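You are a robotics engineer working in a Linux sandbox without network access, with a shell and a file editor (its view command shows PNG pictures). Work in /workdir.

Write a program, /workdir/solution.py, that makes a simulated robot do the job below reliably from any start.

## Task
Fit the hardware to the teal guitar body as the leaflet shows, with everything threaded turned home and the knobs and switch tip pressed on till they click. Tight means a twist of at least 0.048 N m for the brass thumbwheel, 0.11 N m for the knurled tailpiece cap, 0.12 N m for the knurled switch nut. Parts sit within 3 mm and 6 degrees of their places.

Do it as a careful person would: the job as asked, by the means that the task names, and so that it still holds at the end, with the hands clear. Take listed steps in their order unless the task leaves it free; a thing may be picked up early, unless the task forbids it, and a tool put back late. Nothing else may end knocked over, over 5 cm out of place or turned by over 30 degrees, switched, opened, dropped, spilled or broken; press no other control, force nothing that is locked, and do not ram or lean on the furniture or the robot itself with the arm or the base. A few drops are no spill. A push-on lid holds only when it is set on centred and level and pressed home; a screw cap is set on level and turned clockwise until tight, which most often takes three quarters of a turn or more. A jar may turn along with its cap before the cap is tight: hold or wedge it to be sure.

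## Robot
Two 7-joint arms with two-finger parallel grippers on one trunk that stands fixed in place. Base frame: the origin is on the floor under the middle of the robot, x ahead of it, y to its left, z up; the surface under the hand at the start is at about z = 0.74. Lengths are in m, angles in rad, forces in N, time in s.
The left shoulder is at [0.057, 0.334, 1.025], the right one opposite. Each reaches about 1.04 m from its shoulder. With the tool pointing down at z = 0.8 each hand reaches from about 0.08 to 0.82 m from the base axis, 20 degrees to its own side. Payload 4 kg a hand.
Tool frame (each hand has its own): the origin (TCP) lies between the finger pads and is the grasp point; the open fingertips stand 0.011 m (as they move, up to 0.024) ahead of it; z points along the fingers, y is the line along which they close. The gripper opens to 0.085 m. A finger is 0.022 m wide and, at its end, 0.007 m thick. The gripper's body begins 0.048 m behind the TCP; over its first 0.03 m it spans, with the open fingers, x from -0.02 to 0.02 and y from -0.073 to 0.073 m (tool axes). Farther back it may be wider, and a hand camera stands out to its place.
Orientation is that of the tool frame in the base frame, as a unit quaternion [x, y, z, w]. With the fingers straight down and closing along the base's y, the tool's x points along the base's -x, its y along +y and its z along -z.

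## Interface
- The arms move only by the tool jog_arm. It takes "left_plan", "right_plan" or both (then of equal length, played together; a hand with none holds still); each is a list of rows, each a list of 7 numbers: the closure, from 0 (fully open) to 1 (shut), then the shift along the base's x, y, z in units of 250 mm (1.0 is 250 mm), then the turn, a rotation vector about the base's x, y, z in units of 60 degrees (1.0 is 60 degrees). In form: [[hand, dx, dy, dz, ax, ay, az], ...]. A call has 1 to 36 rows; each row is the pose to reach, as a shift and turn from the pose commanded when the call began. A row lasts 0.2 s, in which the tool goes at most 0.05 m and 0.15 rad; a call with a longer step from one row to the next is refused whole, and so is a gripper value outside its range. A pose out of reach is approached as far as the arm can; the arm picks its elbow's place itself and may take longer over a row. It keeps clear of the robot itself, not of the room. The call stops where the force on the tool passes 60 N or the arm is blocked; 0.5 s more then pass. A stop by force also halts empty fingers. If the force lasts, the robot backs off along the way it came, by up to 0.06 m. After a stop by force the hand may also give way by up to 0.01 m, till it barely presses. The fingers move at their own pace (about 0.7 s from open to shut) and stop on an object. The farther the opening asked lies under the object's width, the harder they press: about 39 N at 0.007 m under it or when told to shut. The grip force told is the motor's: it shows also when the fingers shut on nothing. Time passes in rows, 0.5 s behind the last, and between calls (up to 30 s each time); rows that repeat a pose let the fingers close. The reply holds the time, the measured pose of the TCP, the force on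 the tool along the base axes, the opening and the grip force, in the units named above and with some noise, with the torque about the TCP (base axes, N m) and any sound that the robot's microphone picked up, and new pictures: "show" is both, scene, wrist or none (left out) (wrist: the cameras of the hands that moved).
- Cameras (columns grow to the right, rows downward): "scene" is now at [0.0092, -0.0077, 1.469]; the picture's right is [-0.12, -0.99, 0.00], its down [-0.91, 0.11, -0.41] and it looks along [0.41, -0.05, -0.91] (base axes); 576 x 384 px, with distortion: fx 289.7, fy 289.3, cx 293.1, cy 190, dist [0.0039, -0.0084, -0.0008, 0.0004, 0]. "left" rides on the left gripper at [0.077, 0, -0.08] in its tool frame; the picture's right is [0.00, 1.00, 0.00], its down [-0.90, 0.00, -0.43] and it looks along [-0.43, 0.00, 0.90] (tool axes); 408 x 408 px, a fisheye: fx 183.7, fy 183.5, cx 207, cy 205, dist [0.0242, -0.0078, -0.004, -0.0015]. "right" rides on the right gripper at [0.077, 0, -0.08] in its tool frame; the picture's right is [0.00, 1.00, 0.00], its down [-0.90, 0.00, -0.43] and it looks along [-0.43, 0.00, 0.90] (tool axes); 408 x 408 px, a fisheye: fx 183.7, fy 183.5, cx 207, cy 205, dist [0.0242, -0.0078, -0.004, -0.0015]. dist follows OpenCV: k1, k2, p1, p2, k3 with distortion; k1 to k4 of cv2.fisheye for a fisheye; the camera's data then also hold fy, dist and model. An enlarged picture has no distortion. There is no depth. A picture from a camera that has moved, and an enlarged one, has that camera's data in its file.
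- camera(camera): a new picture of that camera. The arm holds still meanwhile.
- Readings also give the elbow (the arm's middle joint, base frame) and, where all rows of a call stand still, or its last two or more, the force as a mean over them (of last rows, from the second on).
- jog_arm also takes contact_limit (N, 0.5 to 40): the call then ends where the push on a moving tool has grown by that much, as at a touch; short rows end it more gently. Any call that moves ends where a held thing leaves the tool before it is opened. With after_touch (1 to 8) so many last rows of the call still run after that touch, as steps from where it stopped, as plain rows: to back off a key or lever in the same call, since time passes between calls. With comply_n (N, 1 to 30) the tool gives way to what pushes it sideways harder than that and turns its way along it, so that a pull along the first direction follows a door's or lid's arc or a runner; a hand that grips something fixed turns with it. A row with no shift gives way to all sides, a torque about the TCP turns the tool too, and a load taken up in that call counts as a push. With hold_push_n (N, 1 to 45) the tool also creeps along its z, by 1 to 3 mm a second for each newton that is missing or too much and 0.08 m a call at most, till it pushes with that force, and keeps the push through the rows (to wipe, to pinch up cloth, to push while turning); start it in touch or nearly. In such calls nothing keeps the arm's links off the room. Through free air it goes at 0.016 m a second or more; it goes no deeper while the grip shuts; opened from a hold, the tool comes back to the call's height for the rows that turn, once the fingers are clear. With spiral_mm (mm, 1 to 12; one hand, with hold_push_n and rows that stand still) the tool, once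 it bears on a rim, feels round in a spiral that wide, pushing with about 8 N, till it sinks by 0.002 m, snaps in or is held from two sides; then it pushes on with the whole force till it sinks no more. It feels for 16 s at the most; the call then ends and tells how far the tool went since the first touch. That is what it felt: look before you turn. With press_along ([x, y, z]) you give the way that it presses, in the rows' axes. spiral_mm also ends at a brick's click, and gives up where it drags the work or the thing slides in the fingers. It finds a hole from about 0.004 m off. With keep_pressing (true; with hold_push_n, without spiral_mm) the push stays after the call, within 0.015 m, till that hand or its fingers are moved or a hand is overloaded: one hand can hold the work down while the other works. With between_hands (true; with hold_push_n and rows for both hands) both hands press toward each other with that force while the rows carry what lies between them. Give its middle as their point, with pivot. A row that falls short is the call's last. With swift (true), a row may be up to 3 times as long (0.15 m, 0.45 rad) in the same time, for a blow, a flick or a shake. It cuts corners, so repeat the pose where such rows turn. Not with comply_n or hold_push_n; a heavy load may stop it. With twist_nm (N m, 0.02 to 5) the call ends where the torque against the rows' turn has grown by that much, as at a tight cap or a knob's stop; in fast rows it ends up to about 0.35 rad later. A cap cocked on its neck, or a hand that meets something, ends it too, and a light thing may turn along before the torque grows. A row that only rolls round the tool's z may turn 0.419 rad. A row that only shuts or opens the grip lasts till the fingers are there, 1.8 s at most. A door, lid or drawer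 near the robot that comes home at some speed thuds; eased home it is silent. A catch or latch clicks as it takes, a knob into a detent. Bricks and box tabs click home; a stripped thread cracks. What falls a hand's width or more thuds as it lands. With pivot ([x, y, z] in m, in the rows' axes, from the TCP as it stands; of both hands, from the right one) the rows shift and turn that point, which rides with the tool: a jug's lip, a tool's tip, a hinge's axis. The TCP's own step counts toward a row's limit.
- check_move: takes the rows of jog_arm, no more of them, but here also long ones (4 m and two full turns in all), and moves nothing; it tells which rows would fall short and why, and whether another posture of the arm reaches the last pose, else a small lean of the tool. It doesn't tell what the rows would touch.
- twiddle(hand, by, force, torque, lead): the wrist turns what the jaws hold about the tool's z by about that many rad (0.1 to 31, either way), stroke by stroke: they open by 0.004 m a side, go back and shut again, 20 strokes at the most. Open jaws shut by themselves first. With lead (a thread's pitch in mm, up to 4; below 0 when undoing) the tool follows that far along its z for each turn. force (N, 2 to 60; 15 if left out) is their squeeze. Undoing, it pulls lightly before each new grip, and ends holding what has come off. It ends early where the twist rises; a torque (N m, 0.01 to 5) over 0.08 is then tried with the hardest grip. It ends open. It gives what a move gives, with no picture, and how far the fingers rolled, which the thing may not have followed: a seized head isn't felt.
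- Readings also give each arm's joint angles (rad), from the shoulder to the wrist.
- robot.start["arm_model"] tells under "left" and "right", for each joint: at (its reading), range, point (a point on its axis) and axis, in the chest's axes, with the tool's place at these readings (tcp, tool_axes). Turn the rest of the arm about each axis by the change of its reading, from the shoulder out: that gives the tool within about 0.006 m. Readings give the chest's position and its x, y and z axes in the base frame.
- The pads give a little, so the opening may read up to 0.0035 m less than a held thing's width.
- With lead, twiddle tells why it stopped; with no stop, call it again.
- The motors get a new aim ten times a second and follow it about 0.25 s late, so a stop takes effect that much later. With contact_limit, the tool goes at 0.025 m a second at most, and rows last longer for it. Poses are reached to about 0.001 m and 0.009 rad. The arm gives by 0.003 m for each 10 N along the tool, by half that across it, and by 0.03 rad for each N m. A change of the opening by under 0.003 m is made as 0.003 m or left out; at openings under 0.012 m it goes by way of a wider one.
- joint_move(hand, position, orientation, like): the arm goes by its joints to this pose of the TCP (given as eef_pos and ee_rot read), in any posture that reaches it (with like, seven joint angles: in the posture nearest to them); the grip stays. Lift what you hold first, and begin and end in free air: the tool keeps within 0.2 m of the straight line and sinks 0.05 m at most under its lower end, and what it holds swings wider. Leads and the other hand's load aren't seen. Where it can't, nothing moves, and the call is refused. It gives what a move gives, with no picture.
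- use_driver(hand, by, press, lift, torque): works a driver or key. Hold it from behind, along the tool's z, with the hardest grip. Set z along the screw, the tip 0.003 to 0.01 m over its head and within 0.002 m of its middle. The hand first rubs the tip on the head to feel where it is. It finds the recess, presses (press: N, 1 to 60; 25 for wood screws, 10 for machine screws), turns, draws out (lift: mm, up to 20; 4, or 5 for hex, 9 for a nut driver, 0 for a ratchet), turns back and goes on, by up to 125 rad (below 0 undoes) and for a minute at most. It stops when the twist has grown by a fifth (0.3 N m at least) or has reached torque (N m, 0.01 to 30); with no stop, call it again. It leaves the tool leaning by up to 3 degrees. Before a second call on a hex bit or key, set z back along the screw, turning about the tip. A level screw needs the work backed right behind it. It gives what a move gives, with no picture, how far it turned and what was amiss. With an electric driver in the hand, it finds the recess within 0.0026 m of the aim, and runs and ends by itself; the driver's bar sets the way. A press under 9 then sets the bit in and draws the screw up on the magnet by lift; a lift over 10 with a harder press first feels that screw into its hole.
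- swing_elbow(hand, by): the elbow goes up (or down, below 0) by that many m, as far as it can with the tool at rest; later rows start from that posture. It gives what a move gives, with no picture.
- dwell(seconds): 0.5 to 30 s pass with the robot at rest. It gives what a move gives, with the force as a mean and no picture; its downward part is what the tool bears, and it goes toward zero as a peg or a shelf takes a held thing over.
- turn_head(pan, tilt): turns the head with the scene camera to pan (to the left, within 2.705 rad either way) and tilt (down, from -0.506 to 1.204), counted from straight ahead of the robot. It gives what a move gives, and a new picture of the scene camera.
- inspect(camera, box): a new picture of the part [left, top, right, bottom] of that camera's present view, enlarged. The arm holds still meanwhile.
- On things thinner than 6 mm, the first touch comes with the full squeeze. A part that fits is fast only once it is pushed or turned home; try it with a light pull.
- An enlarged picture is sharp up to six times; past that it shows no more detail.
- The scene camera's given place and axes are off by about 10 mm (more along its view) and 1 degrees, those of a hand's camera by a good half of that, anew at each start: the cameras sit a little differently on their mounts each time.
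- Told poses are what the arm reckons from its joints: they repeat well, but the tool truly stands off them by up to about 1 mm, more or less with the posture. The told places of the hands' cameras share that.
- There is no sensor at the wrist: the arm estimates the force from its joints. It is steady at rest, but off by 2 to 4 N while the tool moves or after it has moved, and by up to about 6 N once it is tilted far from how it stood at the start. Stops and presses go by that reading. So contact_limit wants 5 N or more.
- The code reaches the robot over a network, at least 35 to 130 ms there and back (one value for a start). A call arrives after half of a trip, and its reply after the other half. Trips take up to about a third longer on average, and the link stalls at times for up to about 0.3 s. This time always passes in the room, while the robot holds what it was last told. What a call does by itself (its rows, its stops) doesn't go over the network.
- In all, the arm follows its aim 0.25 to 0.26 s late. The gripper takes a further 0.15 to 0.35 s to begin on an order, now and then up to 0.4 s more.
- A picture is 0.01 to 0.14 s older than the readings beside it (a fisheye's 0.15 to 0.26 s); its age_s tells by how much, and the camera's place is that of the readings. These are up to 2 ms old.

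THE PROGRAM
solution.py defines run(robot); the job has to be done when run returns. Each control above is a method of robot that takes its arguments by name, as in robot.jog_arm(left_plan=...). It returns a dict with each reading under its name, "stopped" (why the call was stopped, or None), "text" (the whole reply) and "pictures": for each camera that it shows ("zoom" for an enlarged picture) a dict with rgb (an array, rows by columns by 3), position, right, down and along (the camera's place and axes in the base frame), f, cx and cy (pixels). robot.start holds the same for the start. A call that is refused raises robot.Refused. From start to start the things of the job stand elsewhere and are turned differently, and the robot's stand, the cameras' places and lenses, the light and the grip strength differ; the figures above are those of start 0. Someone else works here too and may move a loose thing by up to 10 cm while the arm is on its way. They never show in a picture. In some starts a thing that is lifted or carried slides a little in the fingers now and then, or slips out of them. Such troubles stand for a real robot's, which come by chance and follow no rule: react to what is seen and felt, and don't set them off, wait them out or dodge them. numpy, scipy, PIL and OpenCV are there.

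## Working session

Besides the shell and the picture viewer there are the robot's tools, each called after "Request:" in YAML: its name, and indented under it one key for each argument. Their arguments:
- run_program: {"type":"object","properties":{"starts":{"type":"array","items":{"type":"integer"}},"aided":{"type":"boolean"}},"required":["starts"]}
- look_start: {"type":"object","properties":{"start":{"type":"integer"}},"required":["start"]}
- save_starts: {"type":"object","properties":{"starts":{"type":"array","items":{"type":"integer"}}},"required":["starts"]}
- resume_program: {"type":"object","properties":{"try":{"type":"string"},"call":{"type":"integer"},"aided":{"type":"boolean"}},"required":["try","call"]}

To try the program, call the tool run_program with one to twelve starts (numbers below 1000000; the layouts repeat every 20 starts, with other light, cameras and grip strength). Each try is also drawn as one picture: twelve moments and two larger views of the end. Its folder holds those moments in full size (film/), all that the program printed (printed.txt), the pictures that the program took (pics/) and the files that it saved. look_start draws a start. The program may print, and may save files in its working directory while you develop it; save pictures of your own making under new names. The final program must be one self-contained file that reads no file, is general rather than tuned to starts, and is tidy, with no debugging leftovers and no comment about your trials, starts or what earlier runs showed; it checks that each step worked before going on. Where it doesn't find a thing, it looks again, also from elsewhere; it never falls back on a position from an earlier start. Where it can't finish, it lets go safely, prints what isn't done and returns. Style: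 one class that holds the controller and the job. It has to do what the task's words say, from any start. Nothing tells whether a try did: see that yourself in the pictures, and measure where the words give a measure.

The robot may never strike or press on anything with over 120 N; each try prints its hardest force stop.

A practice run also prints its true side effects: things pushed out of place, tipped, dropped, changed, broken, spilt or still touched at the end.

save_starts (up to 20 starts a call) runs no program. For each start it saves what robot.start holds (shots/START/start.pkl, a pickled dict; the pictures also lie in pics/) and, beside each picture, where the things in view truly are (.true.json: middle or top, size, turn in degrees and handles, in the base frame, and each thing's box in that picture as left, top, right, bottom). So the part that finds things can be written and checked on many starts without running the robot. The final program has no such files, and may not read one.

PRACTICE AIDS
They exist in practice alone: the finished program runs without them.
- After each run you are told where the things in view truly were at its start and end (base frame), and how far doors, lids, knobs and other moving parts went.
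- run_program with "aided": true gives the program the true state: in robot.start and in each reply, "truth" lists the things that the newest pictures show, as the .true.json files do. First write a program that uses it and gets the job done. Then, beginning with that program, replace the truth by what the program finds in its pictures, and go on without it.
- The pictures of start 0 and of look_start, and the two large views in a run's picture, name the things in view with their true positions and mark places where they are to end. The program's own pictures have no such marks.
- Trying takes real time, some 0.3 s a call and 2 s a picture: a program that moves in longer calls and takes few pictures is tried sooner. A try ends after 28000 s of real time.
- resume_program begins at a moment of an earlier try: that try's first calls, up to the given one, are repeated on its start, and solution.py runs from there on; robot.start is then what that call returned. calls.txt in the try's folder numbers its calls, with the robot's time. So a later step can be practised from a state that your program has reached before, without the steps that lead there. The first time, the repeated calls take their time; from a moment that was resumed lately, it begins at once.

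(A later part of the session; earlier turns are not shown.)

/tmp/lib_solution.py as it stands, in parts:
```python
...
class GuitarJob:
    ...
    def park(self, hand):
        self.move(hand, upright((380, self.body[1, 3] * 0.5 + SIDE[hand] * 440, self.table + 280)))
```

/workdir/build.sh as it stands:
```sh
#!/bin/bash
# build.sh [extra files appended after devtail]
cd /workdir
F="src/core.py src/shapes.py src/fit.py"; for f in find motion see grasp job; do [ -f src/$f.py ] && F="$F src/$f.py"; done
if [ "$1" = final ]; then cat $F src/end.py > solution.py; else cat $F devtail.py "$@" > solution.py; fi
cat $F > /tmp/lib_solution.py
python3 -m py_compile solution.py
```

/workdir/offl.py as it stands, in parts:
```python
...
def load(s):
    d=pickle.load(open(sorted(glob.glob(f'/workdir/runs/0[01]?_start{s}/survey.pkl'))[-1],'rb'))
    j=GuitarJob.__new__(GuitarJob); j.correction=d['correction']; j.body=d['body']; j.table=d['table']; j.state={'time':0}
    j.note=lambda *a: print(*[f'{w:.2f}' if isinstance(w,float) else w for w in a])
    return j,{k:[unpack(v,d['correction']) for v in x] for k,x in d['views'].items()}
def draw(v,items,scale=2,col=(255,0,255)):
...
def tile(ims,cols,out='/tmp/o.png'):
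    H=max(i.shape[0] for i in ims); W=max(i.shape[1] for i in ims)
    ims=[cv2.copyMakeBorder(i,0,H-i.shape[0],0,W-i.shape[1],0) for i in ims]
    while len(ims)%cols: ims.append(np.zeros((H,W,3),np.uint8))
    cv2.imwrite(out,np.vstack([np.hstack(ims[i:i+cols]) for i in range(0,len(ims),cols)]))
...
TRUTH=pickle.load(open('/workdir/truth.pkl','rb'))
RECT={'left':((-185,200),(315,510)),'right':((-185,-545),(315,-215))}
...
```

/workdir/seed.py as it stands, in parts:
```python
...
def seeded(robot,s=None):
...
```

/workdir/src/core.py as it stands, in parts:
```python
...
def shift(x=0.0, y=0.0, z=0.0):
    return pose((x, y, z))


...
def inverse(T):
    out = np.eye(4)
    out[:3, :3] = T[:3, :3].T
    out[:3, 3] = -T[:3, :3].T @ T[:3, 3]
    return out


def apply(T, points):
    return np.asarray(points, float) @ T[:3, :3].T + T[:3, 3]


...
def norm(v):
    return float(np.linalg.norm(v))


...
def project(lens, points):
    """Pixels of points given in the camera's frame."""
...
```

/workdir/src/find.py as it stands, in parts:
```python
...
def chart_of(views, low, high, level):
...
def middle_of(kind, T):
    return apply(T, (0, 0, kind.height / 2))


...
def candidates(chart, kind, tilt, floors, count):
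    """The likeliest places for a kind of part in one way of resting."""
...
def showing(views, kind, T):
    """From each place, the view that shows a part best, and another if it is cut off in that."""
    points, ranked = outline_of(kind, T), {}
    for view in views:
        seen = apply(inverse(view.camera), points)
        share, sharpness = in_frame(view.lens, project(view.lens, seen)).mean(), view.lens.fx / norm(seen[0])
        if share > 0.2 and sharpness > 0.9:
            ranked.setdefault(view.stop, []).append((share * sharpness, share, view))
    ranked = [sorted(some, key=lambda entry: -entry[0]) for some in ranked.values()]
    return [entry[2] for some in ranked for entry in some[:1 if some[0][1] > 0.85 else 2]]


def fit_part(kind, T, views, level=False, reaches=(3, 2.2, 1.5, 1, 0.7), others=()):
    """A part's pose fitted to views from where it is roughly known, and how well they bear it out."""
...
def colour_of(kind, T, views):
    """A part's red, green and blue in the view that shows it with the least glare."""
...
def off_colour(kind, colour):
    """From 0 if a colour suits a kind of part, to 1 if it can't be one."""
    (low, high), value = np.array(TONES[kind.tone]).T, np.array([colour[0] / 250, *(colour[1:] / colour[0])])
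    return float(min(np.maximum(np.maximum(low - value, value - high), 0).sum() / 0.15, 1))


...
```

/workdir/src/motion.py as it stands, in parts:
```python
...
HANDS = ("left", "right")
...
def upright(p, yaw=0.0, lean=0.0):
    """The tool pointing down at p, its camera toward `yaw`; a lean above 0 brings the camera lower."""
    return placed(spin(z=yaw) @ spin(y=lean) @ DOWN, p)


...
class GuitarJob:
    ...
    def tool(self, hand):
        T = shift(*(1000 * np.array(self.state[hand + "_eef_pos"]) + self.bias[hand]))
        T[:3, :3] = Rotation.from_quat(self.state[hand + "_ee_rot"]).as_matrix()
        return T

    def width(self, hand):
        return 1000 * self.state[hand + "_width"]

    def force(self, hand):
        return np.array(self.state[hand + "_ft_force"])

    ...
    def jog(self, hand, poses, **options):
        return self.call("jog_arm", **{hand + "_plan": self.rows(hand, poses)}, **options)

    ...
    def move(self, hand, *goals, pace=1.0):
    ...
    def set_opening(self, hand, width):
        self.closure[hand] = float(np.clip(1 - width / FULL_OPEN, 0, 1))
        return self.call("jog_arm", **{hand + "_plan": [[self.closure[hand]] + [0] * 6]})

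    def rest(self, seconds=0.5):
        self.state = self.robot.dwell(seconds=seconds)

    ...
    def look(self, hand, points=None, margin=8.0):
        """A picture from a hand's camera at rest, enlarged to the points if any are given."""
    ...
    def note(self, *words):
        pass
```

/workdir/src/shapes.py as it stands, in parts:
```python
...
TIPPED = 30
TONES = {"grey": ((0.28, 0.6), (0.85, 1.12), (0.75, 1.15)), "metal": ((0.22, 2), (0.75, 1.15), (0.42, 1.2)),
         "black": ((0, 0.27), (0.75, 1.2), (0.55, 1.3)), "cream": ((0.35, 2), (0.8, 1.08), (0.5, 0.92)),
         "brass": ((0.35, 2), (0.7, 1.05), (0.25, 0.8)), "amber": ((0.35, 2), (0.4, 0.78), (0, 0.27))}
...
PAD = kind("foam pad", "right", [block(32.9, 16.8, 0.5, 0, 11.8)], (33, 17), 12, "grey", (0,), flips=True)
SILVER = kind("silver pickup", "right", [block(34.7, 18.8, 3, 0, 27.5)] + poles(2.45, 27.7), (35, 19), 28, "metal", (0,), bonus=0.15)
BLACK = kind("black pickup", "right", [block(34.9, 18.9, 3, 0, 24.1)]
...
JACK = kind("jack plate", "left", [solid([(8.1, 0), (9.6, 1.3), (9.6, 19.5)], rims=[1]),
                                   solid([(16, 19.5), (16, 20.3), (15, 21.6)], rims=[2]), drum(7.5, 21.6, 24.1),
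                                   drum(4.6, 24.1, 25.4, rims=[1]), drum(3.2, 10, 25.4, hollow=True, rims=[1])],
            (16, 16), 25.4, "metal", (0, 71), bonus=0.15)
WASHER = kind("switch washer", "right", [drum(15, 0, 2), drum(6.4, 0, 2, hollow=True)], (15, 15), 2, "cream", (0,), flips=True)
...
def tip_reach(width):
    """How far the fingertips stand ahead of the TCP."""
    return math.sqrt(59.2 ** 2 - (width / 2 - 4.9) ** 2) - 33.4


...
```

```bash
cd /workdir; cat src/motion.py src/see.py devtail.py; cat seed.py; cat exp3.py; cat offl.py t_find.py
```

```text
# ---------------------------------------------------------------- the robot

HANDS = ("left", "right")
SIDE = {"left": 1, "right": -1}
SHOULDER = {"left": np.array([57.0, 334.0]), "right": np.array([57.0, -334.0])}
DOWN = spin(x=math.pi)
FULL_OPEN = 85.0
CAMERA_MOUNT = shift(77, 0, -80) @ spin(y=-0.4451) @ spin(z=math.pi / 2)


def upright(p, yaw=0.0, lean=0.0):
    """The tool pointing down at p, its camera toward `yaw`; a lean above 0 brings the camera lower."""
    return placed(spin(z=yaw) @ spin(y=lean) @ DOWN, p)


def split_yaw(T):
    """A tool's yaw, and the turn that then tips it from straight down."""
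    q = Rotation.from_matrix((T @ DOWN)[:3, :3]).as_quat()
    yaw = wrap(2 * math.atan2(q[2], q[3]))
    return yaw, turn_of(spin(z=-yaw) @ T @ DOWN)


def bearing(hand, p):
    return heading(p[:2] - SHOULDER[hand])


class Setback(Exception):
    """A step didn't come out as it should."""


class GuitarJob:
    def __init__(self, robot):
        self.robot = robot
        self.state = robot.start
        self.closure = dict.fromkeys(HANDS, 0.0)
        self.fisheye = {h: lens_of(robot.start["pictures"][h]) for h in HANDS}
        self.correction = {h: np.eye(4) for h in HANDS}
        self.moved_at = -1.0
        self.bias = {h: np.zeros(3) for h in HANDS}
        self.table = 740.0
        self.body = shift(470, 40, self.table + BODY_HEIGHT)

    # ------------------------------------------------------------ moving

    def call(self, name, **arguments):
        self.state = getattr(self.robot, name)(**arguments)
        self.moved_at = self.state["time"]
        return self.state

    def tool(self, hand):
        T = shift(*(1000 * np.array(self.state[hand + "_eef_pos"]) + self.bias[hand]))
        T[:3, :3] = Rotation.from_quat(self.state[hand + "_ee_rot"]).as_matrix()
        return T

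    def width(self, hand):
        return 1000 * self.state[hand + "_width"]

    def force(self, hand):
        return np.array(self.state[hand + "_ft_force"])

    def rows(self, hand, poses):
        start = self.tool(hand)
        return [[self.closure[hand], *((T[:3, 3] - start[:3, 3]) / 250), *(turn_of(T @ inverse(start)) * 3 / math.pi)]
                for T in poses]

    def jog(self, hand, poses, **options):
        return self.call("jog_arm", **{hand + "_plan": self.rows(hand, poses)}, **options)

    def path(self, hand, goals, pace):
        """Eased rows through the goals, turning the way round that keeps the wrist off its stops."""
        here = self.tool(hand)
        yaw, tip = split_yaw(here)
        wound = bearing(hand, here[:3, 3]) - SIDE[hand] * self.state[hand + "_joint angles"][6]
        knots = [np.r_[here[:3, 3], wound + wrap(yaw - wound), tip]]
        for T in goals:
            yaw, tip = split_yaw(T)
            middle = bearing(hand, T[:3, 3])
            near = abs(wrap(yaw - knots[-1][3])) < 0.3
            centre = knots[-1][3] if near else middle
            knots.append(np.r_[T[:3, 3], centre + wrap(yaw - centre), tip])
        knots = np.array(knots)
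        steps = np.diff(knots, axis=0)
        cost = np.maximum(np.linalg.norm(steps[:, :3], axis=1) / (47 * pace), np.linalg.norm(steps[:, 3:], axis=1) / 0.135)
        marks = np.r_[0, np.cumsum(cost + 1e-6)]
        count = math.ceil(marks[-1] + 0.9) if marks[-1] > 0.3 else 1
        speeds = np.minimum(1, 0.55 * np.minimum(np.arange(count) + 1, count - np.arange(count)))
        along = np.cumsum(speeds) / speeds.sum() * marks[-1]
        between = np.column_stack([np.interp(along, marks, column) for column in knots.T])
        return [placed(spin(z=k[3]) @ pose(turn=k[4:]) @ DOWN, k[:3]) for k in between]

    def move(self, hand, *goals, pace=1.0):
        poses = self.path(hand, goals, pace)
        while poses:
            here = self.tool(hand)
            count = next((i for i, T in enumerate(poses[:36]) if norm(turn_of(T @ inverse(here))) > 2.8), 36)
            reply = self.jog(hand, poses[:count])
            if reply["stopped"]:
                raise Setback(f"the {hand} arm was stopped: {reply['stopped']}")
            poses = poses[count:]

    def set_opening(self, hand, width):
        self.closure[hand] = float(np.clip(1 - width / FULL_OPEN, 0, 1))
        return self.call("jog_arm", **{hand + "_plan": [[self.closure[hand]] + [0] * 6]})

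    def rest(self, seconds=0.5):
        self.state = self.robot.dwell(seconds=seconds)

    # ------------------------------------------------------------ looking

    def camera(self, hand):
        return self.tool(hand) @ CAMERA_MOUNT @ inverse(self.correction[hand])

    def look(self, hand, points=None, margin=8.0):
        """A picture from a hand's camera at rest, enlarged to the points if any are given."""
        if self.state["time"] - self.moved_at < 0.4:
            self.rest()
        if points is None:
            picture = self.robot.camera(camera=hand)["pictures"][hand]
        else:
            seen = apply(inverse(self.camera(hand)), np.atleast_2d(points))
            pixels = np.clip(project(self.fisheye[hand], seen), 0, self.fisheye[hand].size)
            pad = margin * self.fisheye[hand].fx / np.linalg.norm(seen, axis=1).min()
            half = max(np.ptp(pixels, axis=0).max() / 2 + pad, 34)
            middle = np.clip((pixels.min(axis=0) + pixels.max(axis=0)) / 2, half, np.array(self.fisheye[hand].size) - half)
            box = [int(round(v)) for v in (*(middle - half), *(middle + half))]
            picture = self.robot.inspect(camera=hand, box=box)["pictures"]["zoom"]
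        image, grain = prepare(picture["rgb"])
        told = camera_pose(picture)
        tool = told @ inverse(CAMERA_MOUNT)
        self.bias[hand] += tool[:3, 3] - self.tool(hand)[:3, 3]
        return Record(hand=hand, stop=self.moved_at, told=told, tool=tool, camera=told @ inverse(self.correction[hand]),
                      width=self.width(hand), lens=lens_of(picture), rgb=picture["rgb"], image=image, grain=grain)

    def note(self, *words):
        pass

    def station(self, hand, eye, yaw=0.0, lean=0.0):
        """The tool's pose that puts the hand's camera at `eye`."""
        T = upright((0, 0, 0), yaw, lean)
        return placed(T, np.array(eye, float) - apply(T, CAMERA_MOUNT[:3, 3]))

    def glimpse_body(self, view):
        """Lays the body's outline over what is teal in a wide picture: its pose and how well it fits."""
        cell, camera = 4.0, view.camera
        x, y = np.meshgrid(np.arange(100, 1000, cell), np.arange(-600, 600, cell), indexing="ij")
        pixels = project(view.lens, apply(inverse(camera), np.dstack([x, y, np.full(x.shape, self.table + 38)])))
        r, g, b = (sample(view.image, pixels) + 3).transpose(2, 0, 1)
        teal = np.clip((g / r - 1.15) / 0.25, 0, 1) * (b < 1.2 * g) * in_frame(view.lens, pixels)
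        best = 0.0, None
        for yaw in np.radians(np.arange(0, 360, 3)):
            corners = apply(spin(z=yaw), np.c_[OUTLINE, 0 * OUTLINE[:, 0]])[:, 1::-1] / cell + 65
            shape = cv2.fillPoly(np.zeros((131, 131), np.float32), [np.int32(corners * 16)], 1.0, shift=4)
            template = (2 * shape - cv2.dilate(shape, np.ones((11, 11), np.uint8))) / shape.sum()
            match = cv2.filter2D(teal.astype(np.float32), -1, template, borderType=cv2.BORDER_CONSTANT)
            i = np.unravel_index(match.argmax(), match.shape)
            if match[i] > best[0]:
                best = match[i], shift(x[i], y[i], self.table + BODY_HEIGHT) @ spin(z=yaw)
        return best

    def find_body(self, hand):
        for eye in ((480, 40, 1150), (420, 200, 1180), (420, -120, 1180), (620, 40, 1180)):
            self.move(hand, self.station(hand, eye))
            share, T = self.glimpse_body(self.look(hand))
            if share > 0.55:
                self.body = T
                return
        raise Setback("the guitar body wasn't found")

    def calibrate(self, hand):
        """Finds how the camera truly sits on the hand, from its own fingers and from the body's fittings."""
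        fingers, views = [], []
        stops = (((55, -60, 230), 0.0, 85), ((110, 110, 290), 0.0, 50), ((-20, 50, 200), -0.9 * SIDE[hand], 16))
        for i, (eye, yaw, width) in enumerate(stops):
            self.closure[hand] = 1 - width / FULL_OPEN
            self.move(hand, self.station(hand, apply(self.body, eye), yaw))
            self.rest(1.0)
            points, tangents = finger_edges(self.width(hand))
            view = self.look(hand, apply(self.tool(hand), points), 12)
            fingers.append(Record(view=view, points=points, tangents=tangents, chain=["camera", inverse(CAMERA_MOUNT)]))
            for x, y, half in ((0, -105, 72), (-40, 5, 72), (-45, 122, 82)):
                views.append((self.look(hand, apply(self.body, (x, y, 0)), half), f"stop {i}"))
        priors = {"camera": (np.eye(4), [8] * 3 + [0.012] * 3)}
        found = {"camera": best_move(fingers, {"camera": np.eye(4)}, "camera", [np.eye(4)], lattice(15, 15, 18, 1.5), 1.0)}
        found = adjust(fingers, found, priors, (2, 1.5, 1, 0.7, 0.5))
        self.correction[hand] = found["camera"]

        def sightings():
            for view, _ in views:
                view.camera = view.told @ inverse(found["camera"])
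            seen = [sight(view, BODY, found["body"], step=2.0) for view, _ in views]
            for s, (view, stop) in zip(seen, views):
                s.chain = ["camera", inverse(view.told), stop, "body"]
            return seen

        found.update({stop: np.eye(4) for _, stop in views}, body=self.body)
        turns = [spin(z=a) for a in np.radians(np.arange(-4.5, 4.6, 1.5))]
        found["body"] = best_move(sightings(), found, "body", turns, lattice(15, 15, 6, 3.0), 2.0)
        priors["body"] = (found["body"], [5, 5, 5, 1e-4, 1e-4, 0.05])
        found = adjust(fingers + sightings(), found, priors, (5, 4, 3, 2, 2, 1.5))
        priors.update({stop: (np.eye(4), [0.1] * 3 + [1e-6] * 3) for _, stop in views})
        seen = sightings()
        found = adjust(fingers + seen, found, priors, (1.5, 1, 0.7, 0.5, 0.5))
        self.note("calibrated", hand, twist_of(found["camera"]) * [1, 1, 1, 200, 200, 200], twist_of(found["body"]), support(fingers, found), support(seen, found), [found[f"stop {i}"][:3, 3] for i in range(3)])
        if min(support(fingers, found), support(seen, found)) < 0.35:
            raise Setback(f"the {hand} camera couldn't be calibrated")
        self.correction[hand], self.body = found["camera"], found["body"]
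        self.table = self.body[2, 3] - BODY_HEIGHT

    def survey(self, hand, low, high, height=370.0, tile=175.0):
        """Enlarged pictures of a rectangle of the bench from three places above it."""
        low, high = np.array(low, float), np.array(high, float)
        counts = np.ceil((high - low) / tile - 0.05).astype(int)
        size, views = (high - low) / counts, []
        for dx, dy in ((20, -95), (20, 95), (-60, 0)):
            self.move(hand, self.station(hand, (*((low + high) / 2 + (dx, dy)), self.table + height)))
            for cell in np.ndindex(*counts):
                corners = [(*(low + size * np.add(cell, c)), self.table + 12) for c in np.ndindex(2, 2)]
                views.append(self.look(hand, corners, 3))
        return views

    def park(self, hand):
        self.move(hand, upright((380, self.body[1, 3] * 0.5 + SIDE[hand] * 440, self.table + 280)))


import pickle, time
np.set_printoptions(precision=2, suppress=True, linewidth=220)
LOG = open('log.txt', 'w') if __name__ != 'offline' else None
def pack(v): return {k: (vars(x) if k == 'lens' else x) for k, x in vars(v).items() if k not in ('image', 'field')}
def _note(self, *words):
    text = ' '.join(f'{w:.2f}' if isinstance(w, float) else str(w) for w in words)
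    print(f"[{self.state['time']:.0f}s]", text, file=LOG, flush=True)
GuitarJob.note = _note
# seed.py starts... -> /tmp/seed.py with calibration + found parts for dev experiments
import sys,pickle,glob,base64,zlib,numpy as np
out={}
for s in map(int,sys.argv[1:]):
    d=pickle.load(open(sorted(glob.glob(f'/workdir/runs/0[01]?_start{s}/survey.pkl'))[-1],'rb'))
    st=pickle.load(open(f'/workdir/shots/{s}/start.pkl','rb'))
    R=pickle.load(open(f'/workdir/found/{s}.pkl','rb'))
    out[s]=dict(key=list(st['left_eef_pos'])+list(st['right_eef_pos']),correction={h:v.tolist() for h,v in d['correction'].items()},body=d['body'].tolist(),table=float(d['table']),
        boards=[R[h][0].tolist() for h in R],parts=[(p[0],p[1].round(5).tolist()) for h in R for p in R[h][1]])
open('/tmp/seed.py','w').write('SEED='+repr(out)+'''
ALLK={k.name:k for k in (PAD,SILVER,BLACK,RING,WHEEL,BRIDGE,BAR,CAP,JACK,WASHER,NUT,AMBER,VOLUME,TIP)}
def seeded(robot,s=None):
    j=GuitarJob(robot); key=np.r_[robot.start['left_eef_pos'],robot.start['right_eef_pos']]
    if s is None: s=min(SEED,key=lambda s:norm(key-SEED[s]['key']))
    d=SEED[s]; j.s=s; j.correction={h:np.array(v) for h,v in d['correction'].items()}; j.body=np.array(d['body']); j.table=d['table']
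    j.boards=[np.array(b) for b in d['boards']]
    def clean(T):
        T=np.array(T); u,_,vt=np.linalg.svd(T[:3,:3]); T[:3,:3]=u@vt; return T
    j.parts=[Record(kind=ALLK[n],pose=clean(T)) for n,T in d['parts']]
    return j
''')
def run(robot):
    j=seeded(robot); j.park('right'); j.park('left'); out=[]
    want={7:[JACK,CAP,AMBER,VOLUME,TIP,NUT],2:[TIP,JACK,CAP],15:[VOLUME,AMBER],8:[BAR,JACK]}[j.s]
    for hand in HANDS:
        for n,p in enumerate(j.parts):
            if p.kind.hand!=hand or not any(p.kind is k for k in want): continue
            c=middle_of(p.kind,p.pose)
            for eye,yaw in (((0,0,150),0),((70,0,150),0),((20,80,150),0),((20,-80,150),0),((-70,0,160),0)):
                j.move(hand,j.station(hand,c+eye,yaw,-0.3 if eye[0]<0 else 0))
                v=j.look(hand,outline_of(p.kind,p.pose),6); v.tag=(n,p.kind.name,p.pose); out.append(pack(v))
            j.move(hand,j.station(hand,c+(0,0,260)))
        j.park(hand)
    pickle.dump(out,open('views.pkl','wb'))
import sys,pickle,glob,time,subprocess
subprocess.run("cd /workdir; cat src/core.py src/shapes.py src/fit.py $(for f in find motion see grasp job; do [ -f src/$f.py ] && echo src/$f.py; done) > /tmp/lib_%d.py"%__import__('os').getpid(),shell=True)
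exec(compile(open('/tmp/lib_%d.py'%__import__('os').getpid()).read(),'/tmp/lib_%d.py'%__import__('os').getpid(),'exec'))
np.set_printoptions(precision=2,suppress=True,linewidth=170)
cv2.setNumThreads(1)
def unpack(d,corr=None):
    v=Record(**d); v.lens=Record(**v.lens); v.image,v.grain=prepare(v.rgb)
    if not hasattr(v,'stop'): v.stop=tuple(np.round(v.told[:3,3]/7))
    if corr is not None: v.camera=v.told@inverse(corr[v.hand])
    return v
def load(s):
    d=pickle.load(open(sorted(glob.glob(f'/workdir/runs/0[01]?_start{s}/survey.pkl'))[-1],'rb'))
    j=GuitarJob.__new__(GuitarJob); j.correction=d['correction']; j.body=d['body']; j.table=d['table']; j.state={'time':0}
    j.note=lambda *a: print(*[f'{w:.2f}' if isinstance(w,float) else w for w in a])
    return j,{k:[unpack(v,d['correction']) for v in x] for k,x in d['views'].items()}
def draw(v,items,scale=2,col=(255,0,255)):
    im=cv2.resize(v.rgb[:,:,::-1],None,fx=scale,fy=scale,interpolation=cv2.INTER_CUBIC)
    for sol,T in items:
        M=inverse(v.camera)@T; eye=inverse(M)[:3,3]
        P,_=all_edges(sol,eye,1.5); P=P[~hidden(sol,P,eye)]
        for u in project(v.lens,apply(M,P)):
            u=(u+0.5)*scale-0.5
            if abs(u).max()<1e4: cv2.circle(im,(int(u[0]*8),int(u[1]*8)),5,col,-1,cv2.LINE_AA,3)
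    return im
def tile(ims,cols,out='/tmp/o.png'):
    H=max(i.shape[0] for i in ims); W=max(i.shape[1] for i in ims)
    ims=[cv2.copyMakeBorder(i,0,H-i.shape[0],0,W-i.shape[1],0) for i in ims]
    while len(ims)%cols: ims.append(np.zeros((H,W,3),np.uint8))
    cv2.imwrite(out,np.vstack([np.hstack(ims[i:i+cols]) for i in range(0,len(ims),cols)]))
def ortho(views,low,high,z,ppm=1.5,items=()):
    x,y=np.meshgrid(np.arange(high[0],low[0],-1/ppm),np.arange(high[1],low[1],-1/ppm),indexing='ij')
    G=np.dstack([x,y,np.full_like(x,z)]); out=np.zeros(x.shape+(3,),np.uint8)
    for v in sorted(views,key=lambda v:v.lens.fx):
        px=project(v.lens,apply(inverse(v.camera),G)); ok=in_frame(v.lens,px)
        out[ok]=sample(v.rgb,px)[ok][:,::-1]
    eye=views[0].camera[:3,3]
    for name,sol,T in items:
        e=apply(inverse(T),eye); P,_=all_edges(sol,e,2.0); P=apply(T,P[~hidden(sol,P,e)])
        Q=eye+(P-eye)*((z-eye[2])/(P[:,2:]-eye[2]))
        U=np.c_[(high[1]-Q[:,1])*ppm,(high[0]-Q[:,0])*ppm]
        for u in U: cv2.circle(out,(int(u[0]*8),int(u[1]*8)),4,(255,0,255),-1,cv2.LINE_AA,3)
        if len(U): cv2.putText(out,name,(int(U[:,0].min()),int(U[:,1].min())-2),0,0.38,(0,0,160),1,cv2.LINE_AA)
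    return out
TRUTH=pickle.load(open('/workdir/truth.pkl','rb'))
RECT={'left':((-185,200),(315,510)),'right':((-185,-545),(315,-215))}
KINDS=[PAD,SILVER,BLACK,RING,WHEEL,BRIDGE,BAR,CAP,JACK,WASHER,NUT,AMBER,VOLUME,TIP]
exec(open('/workdir/offl.py').read())
ALL=[PAD,PAD,SILVER,BLACK,RING,RING,WHEEL,WHEEL,BRIDGE,BAR,CAP,CAP,JACK,WASHER,NUT,AMBER,AMBER,VOLUME,VOLUME,TIP]
names={'foam pad':'pad','silver pickup':'silver','black pickup':'black bridge','pickup ring':'ring','thumbwheel':'wheel','saddle bridge':'saddle','tailpiece':'bar','tailpiece cap':'cap','jack plate':'jack','switch washer':'washer','black knob':'volume'}
for s in map(int,sys.argv[1:]):
  j,V=load(s); c=j.body[:2,3]; t=time.time(); res={}; msg=[]
  for h in HANDS:
    lo,hi=c+RECT[h][0]-(30,0),c+RECT[h][1]
    ch=chart_of(V[h],lo,hi,j.table+14); want=[k for k in ALL if k.hand==h]
    B,bs=find_board(ch,V[h],j.table)
    F=find_parts(ch,V[h],want,[j.table,j.table+8])
    res[h]=(B,[(p.kind.name,p.pose,p.support,p.doubt,colour_of(p.kind,p.pose,showing(V[h],p.kind,p.pose))) for p in F])
    if len(F)<len(want): msg.append(f'{h} only {len(F)}')
    if bs<0.6: msg.append(f'board {bs:.2f}')
    for k in KINDS:
        if k.hand!=h: continue
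        for o in [o for o in TRUTH[s] if names.get(k.name,'#') in o['name']]:
            near=[p for p in F if p.kind is k and norm(middle_of(k,p.pose)[:2]-1000*np.array(o['centre'][:2]))<7]
            if not near: msg.append(f'MISS {k.name}'); continue
            e=middle_of(k,near[0].pose)-1000*np.array(o['centre']); tl=math.degrees(tilt_of(near[0].pose))
            if norm(e)>2.8 or abs(tl-o['tilt'])>3: msg.append(f'off {k.name} {e.round(1)} tilt {tl:.0f}/{o["tilt"]} su {near[0].support:.2f}')
    msg+=[f'({p.kind.name} {math.degrees(tilt_of(p.pose)):.0f} {p.support:.2f})' for p in F if p.kind in (AMBER,VOLUME,NUT,TIP) and (tilt_of(p.pose)>0.05 or p.support<0.55)]
  pickle.dump(res,open(f'/workdir/found/{s}.pkl','wb'))
  print(s,'%.0fs'%(time.time()-t),'; '.join(msg),flush=True)
```

View /workdir/pics/leaflet.png

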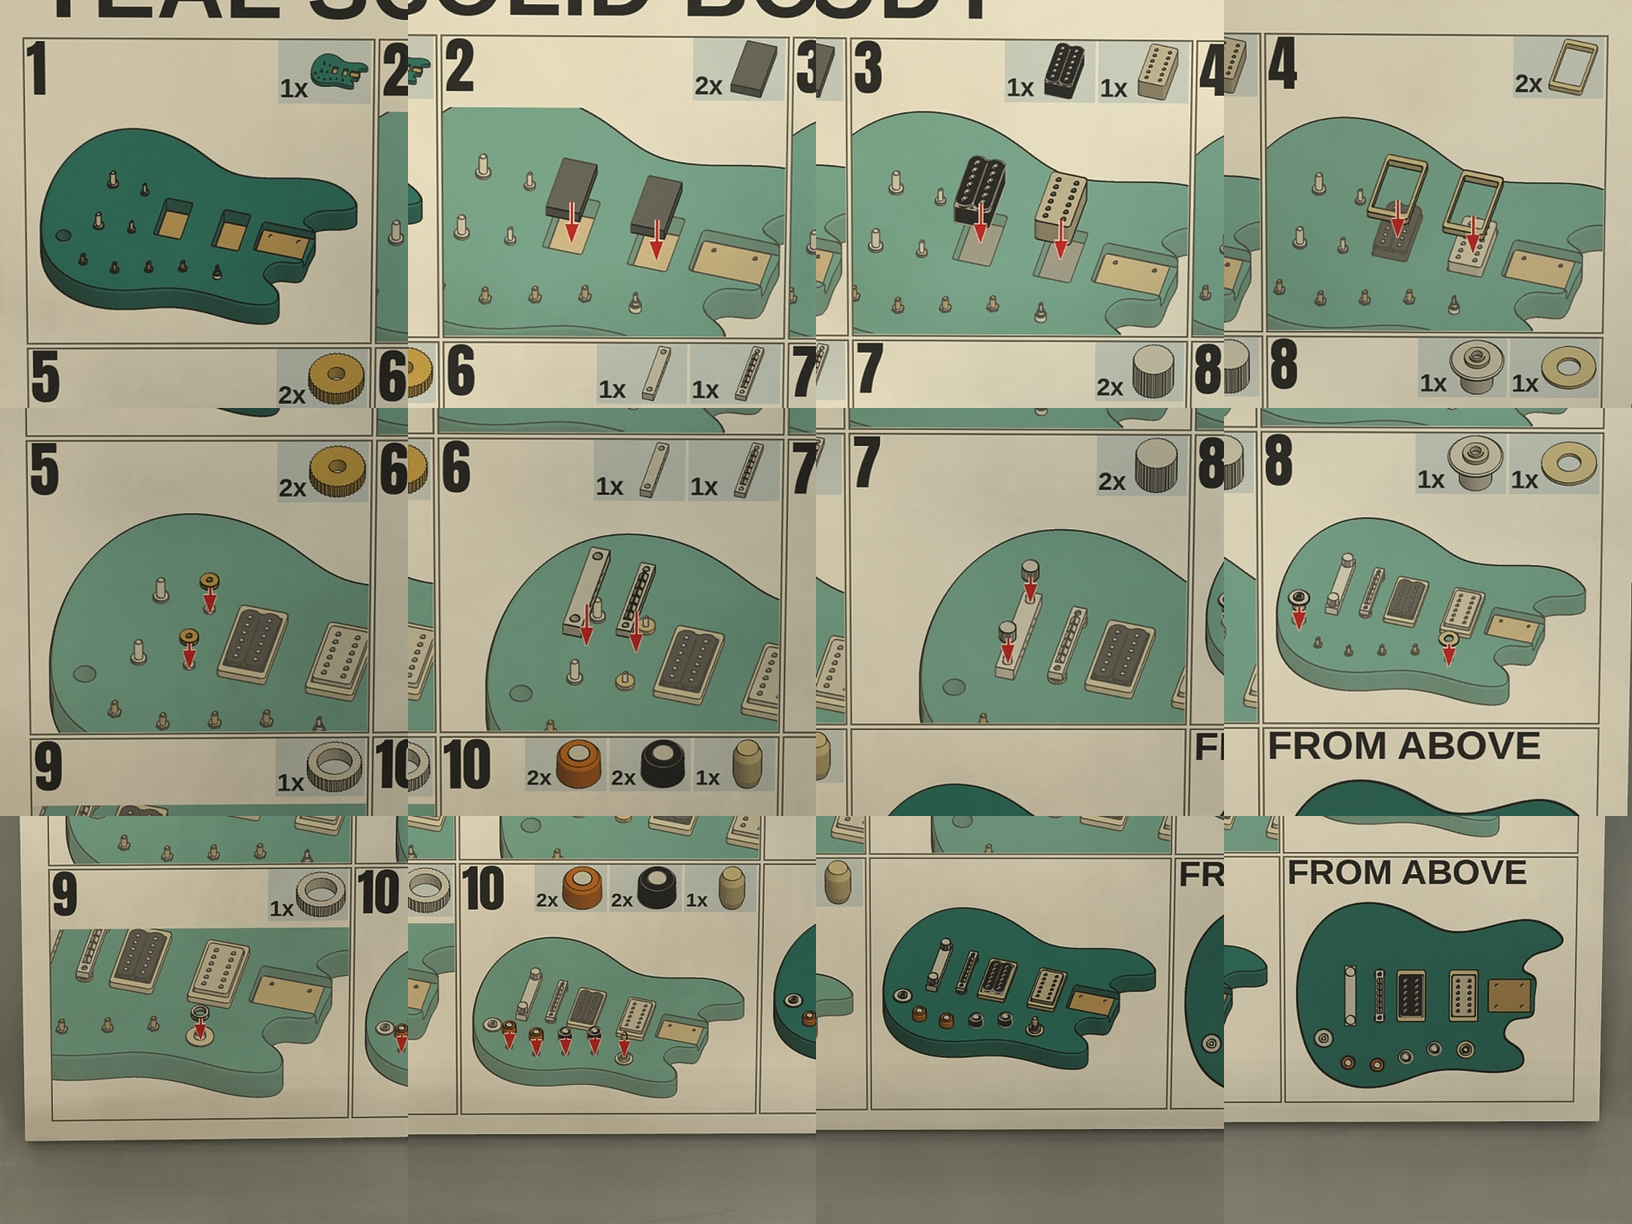

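```bash
cd /workdir; python3 - <<'E'
import re
p='src/shapes.py'; s=open(p).read()
s=s.replace('''TONES = {"grey": ((0.28, 0.6), (0.85, 1.12), (0.75, 1.15)), "metal": ((0.22, 2), (0.75, 1.15), (0.42, 1.2)),''','''TONES = {"grey": ((0.28, 0.6), (0.85, 1.12), (0.75, 1.15)), "metal": ((0.22, 2), (0.75, 1.15), (0.42, 1.2)),
         "silver": ((0.45, 2), (0.75, 1.15), (0.42, 1.2)),''')
s=s.replace('(35, 19), 28, "metal", (0,), bonus=0.15)','(35, 19), 28, "silver", (0,), bonus=0.15)')
s=s.replace('(16, 16), 25.4, "metal", (0, 71), bonus=0.15)','(16, 16), 25.4, "metal", (0, 71), bonus=0.25)')
open(p,'w').write(s)
E
(python3 t_find.py 1 0 2 3 4 5 6 7 8 9 > /tmp/f1.txt 2>&1 &  python3 t_find.py 10 11 12 13 14 15 16 17 18 19 > /tmp/f2.txt 2>&1; wait); cat /tmp/f1.txt /tmp/f2.txt; python3 -c "
import pickle
T=pickle.load(open('truth.pkl','rb'))
for o in T[1]: print(o)
"
```

```text
1 24s left only 10; off saddle bridge [ 1.5 -0.1 -0.9] tilt 6/0 su 0.79; off tailpiece [ 1.7  0.  -1.6] tilt 4/0 su 0.76; MISS jack plate; (amber knob 25 0.78); off silver pickup [ 1.5  0.4 -1. ] tilt 4/0 su 0.74
0 20s off saddle bridge [ 0.   0.9 -1.7] tilt 5/0 su 0.82; (black knob 25 0.78)
2 20s off tailpiece cap [ 0.3 -0.9 -1.8] tilt 85/90 su 0.57; (amber knob 33 0.80); (switch tip 90 0.55)
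3 17s off saddle bridge [ 1.2  0.7 -2.2] tilt 5/0 su 0.80; off tailpiece [ 1.9  0.4 -2.1] tilt 3/0 su 0.80; off tailpiece cap [-0.1 -0.3 -2. ] tilt 13/0 su 0.71; (black knob 30 0.72)
4 17s off tailpiece cap [ 0.5 -0.8  0.2] tilt 7/0 su 0.70
5 17s off saddle bridge [ 0.1 -0.3 -3.6] tilt 8/11 su 0.70; (amber knob 27 0.84)
6 18s left only 10; MISS jack plate
7 17s MISS jack plate
8 19s off tailpiece cap [ 0.6 -1.2 -2. ] tilt 4/0 su 0.63; off jack plate [ 0.5 -2.1 -2.2] tilt 0/0 su 0.57; (black knob 26 0.72)
9 16s left only 10; off saddle bridge [-0.6  0.7 -1.5] tilt 5/0 su 0.90; MISS jack plate
10 26s off tailpiece cap [-1.8  0.3  0. ] tilt 9/0 su 0.74
11 20s MISS tailpiece cap; (amber knob 30 0.85)
12 20s off saddle bridge [ 0.5 -1.4 -2.5] tilt 0/0 su 0.86; off tailpiece [ 0.9 -1.5 -3.1] tilt 0/0 su 0.77; MISS jack plate; off pickup ring [ 1.1 -1.6  2.3] tilt 3/7 su 0.91
13 20s off saddle bridge [-1.1  0.3 -1.6] tilt 4/0 su 0.82
14 18s (amber knob 26 0.84)
15 18s left only 10; off tailpiece [ 0.1  0.5 -3.4] tilt 0/0 su 0.68; MISS jack plate; (black knob 90 0.80); (amber knob 24 0.79); (black knob 32 0.74)
16 20s 
17 17s off tailpiece cap [-0.9  0.5 -1.3] tilt 8/0 su 0.74; (amber knob 24 0.78)
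18 17s off tailpiece [-0.3 -0.7 -1.5] tilt 90/82 su 0.76; MISS jack plate; board 0.58; off silver pickup [-1.6 -0.6 -0.4] tilt 5/0 su 0.68
19 16s off tailpiece [ 0.5 -1.4 -1.4] tilt 4/0 su 0.77; off jack plate [-1.7 -0.5 -0.4] tilt 71/0 su 0.27; off silver pickup [ 1.2 -0.8 -1.8] tilt 4/0 su 0.70
{'name': 'teal guitar body', 'centre': [0.465, 0.142, 0.774], 'size': [0.436, 0.315, 0.069], 'yaw': -89.0, 'tilt': 0, 'foot_top_z': [0.74, 0.809], 'box': [197, 127, 364, 263]}
{'name': 'grey foam pad', 'centre': [0.405, -0.158, 0.754], 'size': [0.034, 0.066, 0.012], 'yaw': 0.0, 'tilt': 0, 'foot_top_z': [0.748, 0.76], 'box': [140, 168, 172, 185]}
{'name': 'silver neck pickup', 'centre': [0.49, -0.158, 0.762], 'size': [0.038, 0.07, 0.028], 'yaw': 0.0, 'tilt': 0, 'foot_top_z': [0.748, 0.776], 'box': [142, 204, 177, 224]}
{'name': 'cream pickup ring', 'centre': [0.578, -0.155, 0.752], 'size': [0.047, 0.088, 0.009], 'yaw': 0.0, 'tilt': 0, 'foot_top_z': [0.748, 0.757], 'box': [148, 233, 184, 252]}
{'name': 'grey foam pad', 'centre': [0.343, -0.309, 0.754], 'size': [0.034, 0.066, 0.012], 'yaw': 110.0, 'tilt': 0, 'foot_top_z': [0.748, 0.76], 'box': [77, 134, 107, 170]}
{'name': 'black bridge pickup', 'centre': [0.49, -0.262, 0.762], 'size': [0.038, 0.07, 0.028], 'yaw': 0.0, 'tilt': 0, 'foot_top_z': [0.748, 0.776], 'box': [102, 204, 135, 224]}
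{'name': 'cream pickup ring', 'centre': [0.577, -0.279, 0.752], 'size': [0.047, 0.088, 0.009], 'yaw': 35.0, 'tilt': 0, 'foot_top_z': [0.748, 0.757], 'box': [105, 226, 131, 248]}
{'name': 'saddle bridge', 'centre': [0.505, 0.51, 0.754], 'size': [0.014, 0.088, 0.012], 'yaw': 0.0, 'tilt': 0, 'foot_top_z': [0.748, 0.76], 'box': [370, 211, 386, 217]}
{'name': 'tailpiece bar', 'centre': [0.607, 0.487, 0.755], 'size': [0.018, 0.102, 0.014], 'yaw': 177.0, 'tilt': 0, 'foot_top_z': [0.748, 0.762], 'box': [354, 235, 375, 247]}
{'name': 'round jack plate', 'centre': [0.683, 0.432, 0.753], 'size': [0.032, 0.032, 0.026], 'yaw': 134.0, 'tilt': 0, 'foot_top_z': [0.74, 0.765], 'box': [342, 254, 352, 265]}
{'name': 'cream switch washer', 'centre': [0.335, -0.14, 0.756], 'size': [0.03, 0.029, 0.002], 'yaw': -180.0, 'tilt': 0, 'foot_top_z': [0.755, 0.757], 'box': [155, 134, 170, 150]}
{'name': 'brass thumbwheel', 'centre': [0.43, 0.555, 0.757], 'size': [0.018, 0.017, 0.005], 'yaw': 180.0, 'tilt': 0, 'foot_top_z': [0.755, 0.76], 'box': [391, 191, 395, 196]}
{'name': 'knurled tailpiece cap', 'centre': [0.405, 0.447, 0.755], 'size': [0.016, 0.015, 0.014], 'yaw': -144.0, 'tilt': 0, 'foot_top_z': [0.748, 0.762], 'box': [374, 180, 381, 188]}
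{'name': 'brass thumbwheel', 'centre': [0.43, 0.505, 0.757], 'size': [0.018, 0.017, 0.005], 'yaw': -180.0, 'tilt': 0, 'foot_top_z': [0.755, 0.76], 'box': [384, 190, 388, 196]}
{'name': 'knurled tailpiece cap', 'centre': [0.48, 0.438, 0.755], 'size': [0.016, 0.015, 0.014], 'yaw': 177.0, 'tilt': 0, 'foot_top_z': [0.748, 0.762], 'box': [366, 204, 372, 211]}
{'name': 'black volume knob', 'centre': [0.396, 0.577, 0.756], 'size': [0.024, 0.022, 0.017], 'yaw': -2.0, 'tilt': 0, 'foot_top_z': [0.748, 0.765], 'box': [395, 179, 402, 189]}
```

View /workdir/start0/pics/000_scene.png

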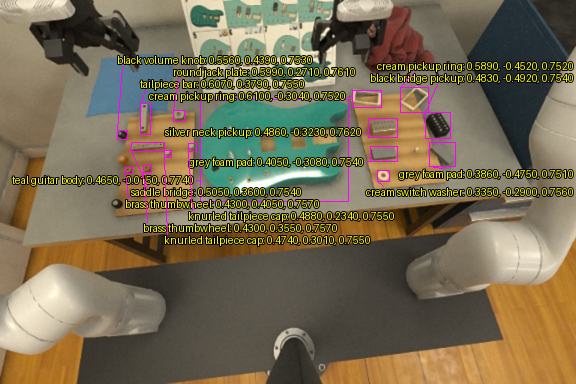

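```bash
cd /workdir; cat t_crop.py; cat > /tmp/tj.py <<'E'
exec(open('/workdir/offl.py').read())
ims=[]
for s in map(int,sys.argv[1:]):
    j,V=load(s); V=V['left']; c=j.body[:2,3]
    o=[o for o in TRUTH[s] if 'jack' in o['name']][0]
    p=1000*np.array(o['centre'])
    T=shift(p[0],p[1],1000*o['foot_top_z'][0]-1.5)
    near=showing(V,JACK,T)
    T2,su=fit_part(JACK,T,near,True)
    col=colour_of(JACK,T2,near)
    lo,hi=c+RECT['left'][0]-(30,0),c+RECT['left'][1]
    ch=chart_of(V,lo,hi,j.table+14)
    C=candidates(ch,JACK,0,[j.table,j.table+8],30)
    d=[norm(middle_of(JACK,x)[:2]-p[:2]) for x in C]
    print(s,p-np.r_[c,0],o['tilt'],'su %.2f'%su,col,off_colour(JACK,col),'rank',np.argmin(d),'d %.1f'%min(d),len(near))
    for v in near[:3]:
        im=draw(v,[],3); u=project(v.lens,apply(inverse(v.camera),p))*3
        im2=draw(v,[(JACK.solids,T2)],3)
        for I in (im,im2):
            ims.append(cv2.getRectSubPix(I,(200,200),tuple(map(float,u))))
    while len(ims)%6: ims.append(np.zeros((200,200,3),np.uint8))
tile(ims,6)
E
python3 /tmp/tj.py 1 6 9 12 15 18 19
```

```text
exec(open('/workdir/offl.py').read())
K={k.name:k for k in KINDS}
def crop(v,k,T,half=22,size=150,over=True):
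    c=middle_of(k,T); seen=apply(inverse(v.camera),c); u=project(v.lens,seen); r=half*v.lens.fx/seen[2]
    s=size/(2*r); A=np.array([[s,0,size/2-s*u[0]],[0,s,size/2-s*u[1]]])
    im=cv2.warpAffine(v.rgb[:,:,::-1],A,(size,size),flags=cv2.INTER_CUBIC)
    if over:
        sg=sight(v,k.solids,T,step=1.5)
        for p in project(v.lens,apply(inverse(v.camera)@T,sg.points))*s+A[:,2]: cv2.circle(im,(int(p[0]*8),int(p[1]*8)),4,(255,0,255),-1,cv2.LINE_AA,3)
    return im
if __name__=='__main__':
  ims=[]
  for a in sys.argv[1:]:
    s,name,i=a.split(':'); j,V=load(int(s)); R=pickle.load(open(f'found/{s}.pkl','rb'))
    k=[k for k in KINDS if name in k.name][0]
    ps=sorted([p for p in R[k.hand][1] if p[0]==k.name],key=lambda p:p[2]); T=ps[int(i)][1]
    vs=sorted(showing(V[k.hand],k,T),key=lambda v:np.abs(project(v.lens,apply(inverse(v.camera),middle_of(k,T)))-204).max())[:3]; vs=(vs*3)[:3]
    ims+=[crop(v,k,T,k.half[0]+9,over=o) for v in vs for o in (0,1)]
  tile(ims,12)
1 [217.01 288.37 753.  ] 0 su 0.00 [256. 256. 256.] 0.0 rank 1 d 1.0 0
6 [249.31 290.43 753.  ] 0 su 0.00 [256. 256. 256.] 0.0 rank 0 d 1.0 0
9 [228.99 307.8  753.  ] 0 su 0.00 [256. 256. 256.] 0.0 rank 0 d 1.4 0
12 [262.18 290.9  753.  ] 0 su 0.00 [256. 256. 256.] 0.0 rank 0 d 1.0 0
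15 [225.53 295.08 753.  ] 0 su 0.65 [126.2  121.63 105.72] 0.0 rank 0 d 1.4 1
18 [272.45 273.81 753.  ] 0 su 0.00 [256. 256. 256.] 0.0 rank 0 d 1.4 0
19 [221.8  282.26 753.  ] 0 su 0.00 [256. 256. 256.] 0.0 rank 0 d 1.4 0
```

View /tmp/o.png

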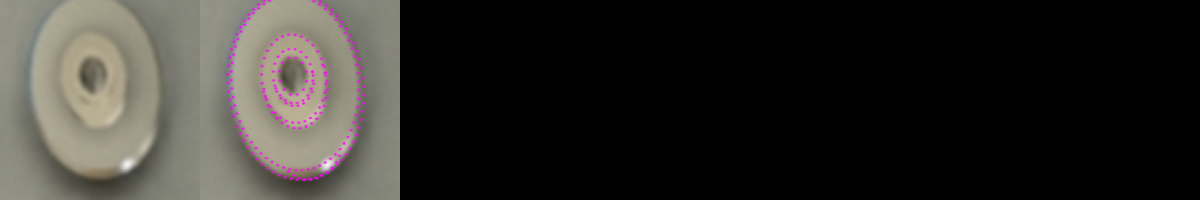

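```bash
cd /workdir; python3 - <<'E'
p='src/find.py'; s=open(p).read()
s=s.replace("view.lens.fx / norm(seen[0])\n        if share > 0.2 and sharpness > 0.9:","view.lens.fx / max(seen[0, 2], 1)\n        if share > 0.2 and sharpness > 0.7:")
open(p,'w').write(s)
p='src/shapes.py'; s=open(p).read()
s=s.replace('(16, 16), 25.4, "metal", (0, 71), bonus=0.25)','(16, 16), 25.4, "metal", (0, 71), bonus=0.15)')
open(p,'w').write(s)
E
(python3 t_find.py 1 0 2 3 4 5 6 7 8 9 > /tmp/f1.txt 2>&1 &  python3 t_find.py 10 11 12 13 14 15 16 17 18 19 > /tmp/f2.txt 2>&1; wait); cat /tmp/f1.txt /tmp/f2.txt
```

```text
1 20s off saddle bridge [ 1.5 -0.1 -0.9] tilt 6/0 su 0.79; off tailpiece [ 1.7  0.  -1.6] tilt 4/0 su 0.76; (amber knob 25 0.78)
0 20s off saddle bridge [ 0.   0.9 -1.7] tilt 5/0 su 0.82; (black knob 25 0.78)
2 19s off tailpiece cap [ 0.3 -0.9 -1.8] tilt 85/90 su 0.57; (amber knob 33 0.80); (switch tip 90 0.55)
3 18s off saddle bridge [ 1.2  0.7 -2.2] tilt 5/0 su 0.80; off tailpiece [ 1.9  0.4 -2.1] tilt 3/0 su 0.80; off tailpiece cap [-0.1 -0.3 -2. ] tilt 13/0 su 0.71; (black knob 30 0.72)
4 19s off tailpiece cap [ 0.5 -0.8  0.2] tilt 7/0 su 0.70
5 19s off saddle bridge [ 0.1 -0.3 -3.6] tilt 8/11 su 0.70; (amber knob 27 0.84)
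6 20s 
7 21s off jack plate [0.6 5.3 0.5] tilt 71/71 su 0.45
8 23s off tailpiece cap [ 0.6 -1.2 -2. ] tilt 4/0 su 0.63; off jack plate [ 0.5 -2.1 -2.2] tilt 0/0 su 0.57; (black knob 26 0.72)
9 23s off saddle bridge [-0.6  0.7 -1.5] tilt 5/0 su 0.90
10 20s off tailpiece cap [-1.8  0.3  0. ] tilt 9/0 su 0.74
11 19s MISS tailpiece cap; (amber knob 30 0.83)
12 22s off saddle bridge [ 0.5 -1.4 -2.5] tilt 0/0 su 0.86; off tailpiece [ 0.8 -1.4 -2.6] tilt 0/0 su 0.78
13 19s off saddle bridge [-1.1  0.3 -1.6] tilt 4/0 su 0.82
14 19s (amber knob 26 0.84)
15 20s off tailpiece [ 0.1  0.5 -3.4] tilt 0/0 su 0.68; (black knob 90 0.80); (amber knob 24 0.79); (black knob 32 0.74)
16 23s 
17 19s off tailpiece cap [-0.9  0.5 -1.3] tilt 8/0 su 0.74; (amber knob 24 0.78)
18 21s board 0.58; off silver pickup [-1.6 -0.6 -0.4] tilt 5/0 su 0.68
19 25s off tailpiece [ 0.5 -1.4 -1.4] tilt 4/0 su 0.77; off silver pickup [ 1.2 -0.8 -1.8] tilt 4/0 su 0.70
```

```bash
cd /workdir; python3 seed.py 1 0 16; cat > exp4.py <<'E'
def touch(j,hand,T,depth,step,limit):
    j.move(hand,T); j.rest(0.6); f0=j.force(hand)
    n=min(int(depth/step),36)
    r=j.jog(hand,[shift(z=-step*(i+1))@T for i in range(n)],contact_limit=limit)
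    z1,f1=j.tool(hand)[2,3],j.force(hand); text=r['text']; st=r['stopped']
    j.rest(0.6)
    j.note('touch',hand,'w',j.width(hand),'step',step,'z',z1,j.tool(hand)[2,3],'f',f0,f1,j.force(hand),st,'tip z',j.tool(hand)[2,3]-tip_reach(j.width(hand)))
    return text
def run(robot):
    j=seeded(robot); j.park('right'); j.park('left')
    j.note('body',j.body[:3,3],j.table)
    for hand in HANDS:
        p=apply(j.body,(90,40,0))
        j.move(hand,upright(p+(0,0,120))); j.look(hand)
        j.note('bias',j.bias[hand])
        for w,step in ((10,0.5),(18,1.0),(18,2.0),(38,0.5),(70,0.5)):
            j.set_opening(hand,w)
            t=touch(j,hand,upright(p+(0,0,tip_reach(w)+6)),14,step,5)
            if w==10:
                j.note(t)
                for k in range(4):
                    r=j.jog(hand,[shift(z=-1)@j.tool(hand)]*4); j.note('  deeper',j.tool(hand)[2,3],j.force(hand))
                for k in range(8):
                    r=j.jog(hand,[shift(z=1)@j.tool(hand)]*4); j.note('  up',j.tool(hand)[2,3],j.force(hand))
            j.move(hand,upright(p+(0,0,45)))
        j.move(hand,upright(p+(0,0,120))); j.park(hand)
    j.note(list(j.state.keys()))
E
./build.sh /tmp/seed.py exp4.py
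```

```text
(no output)
```

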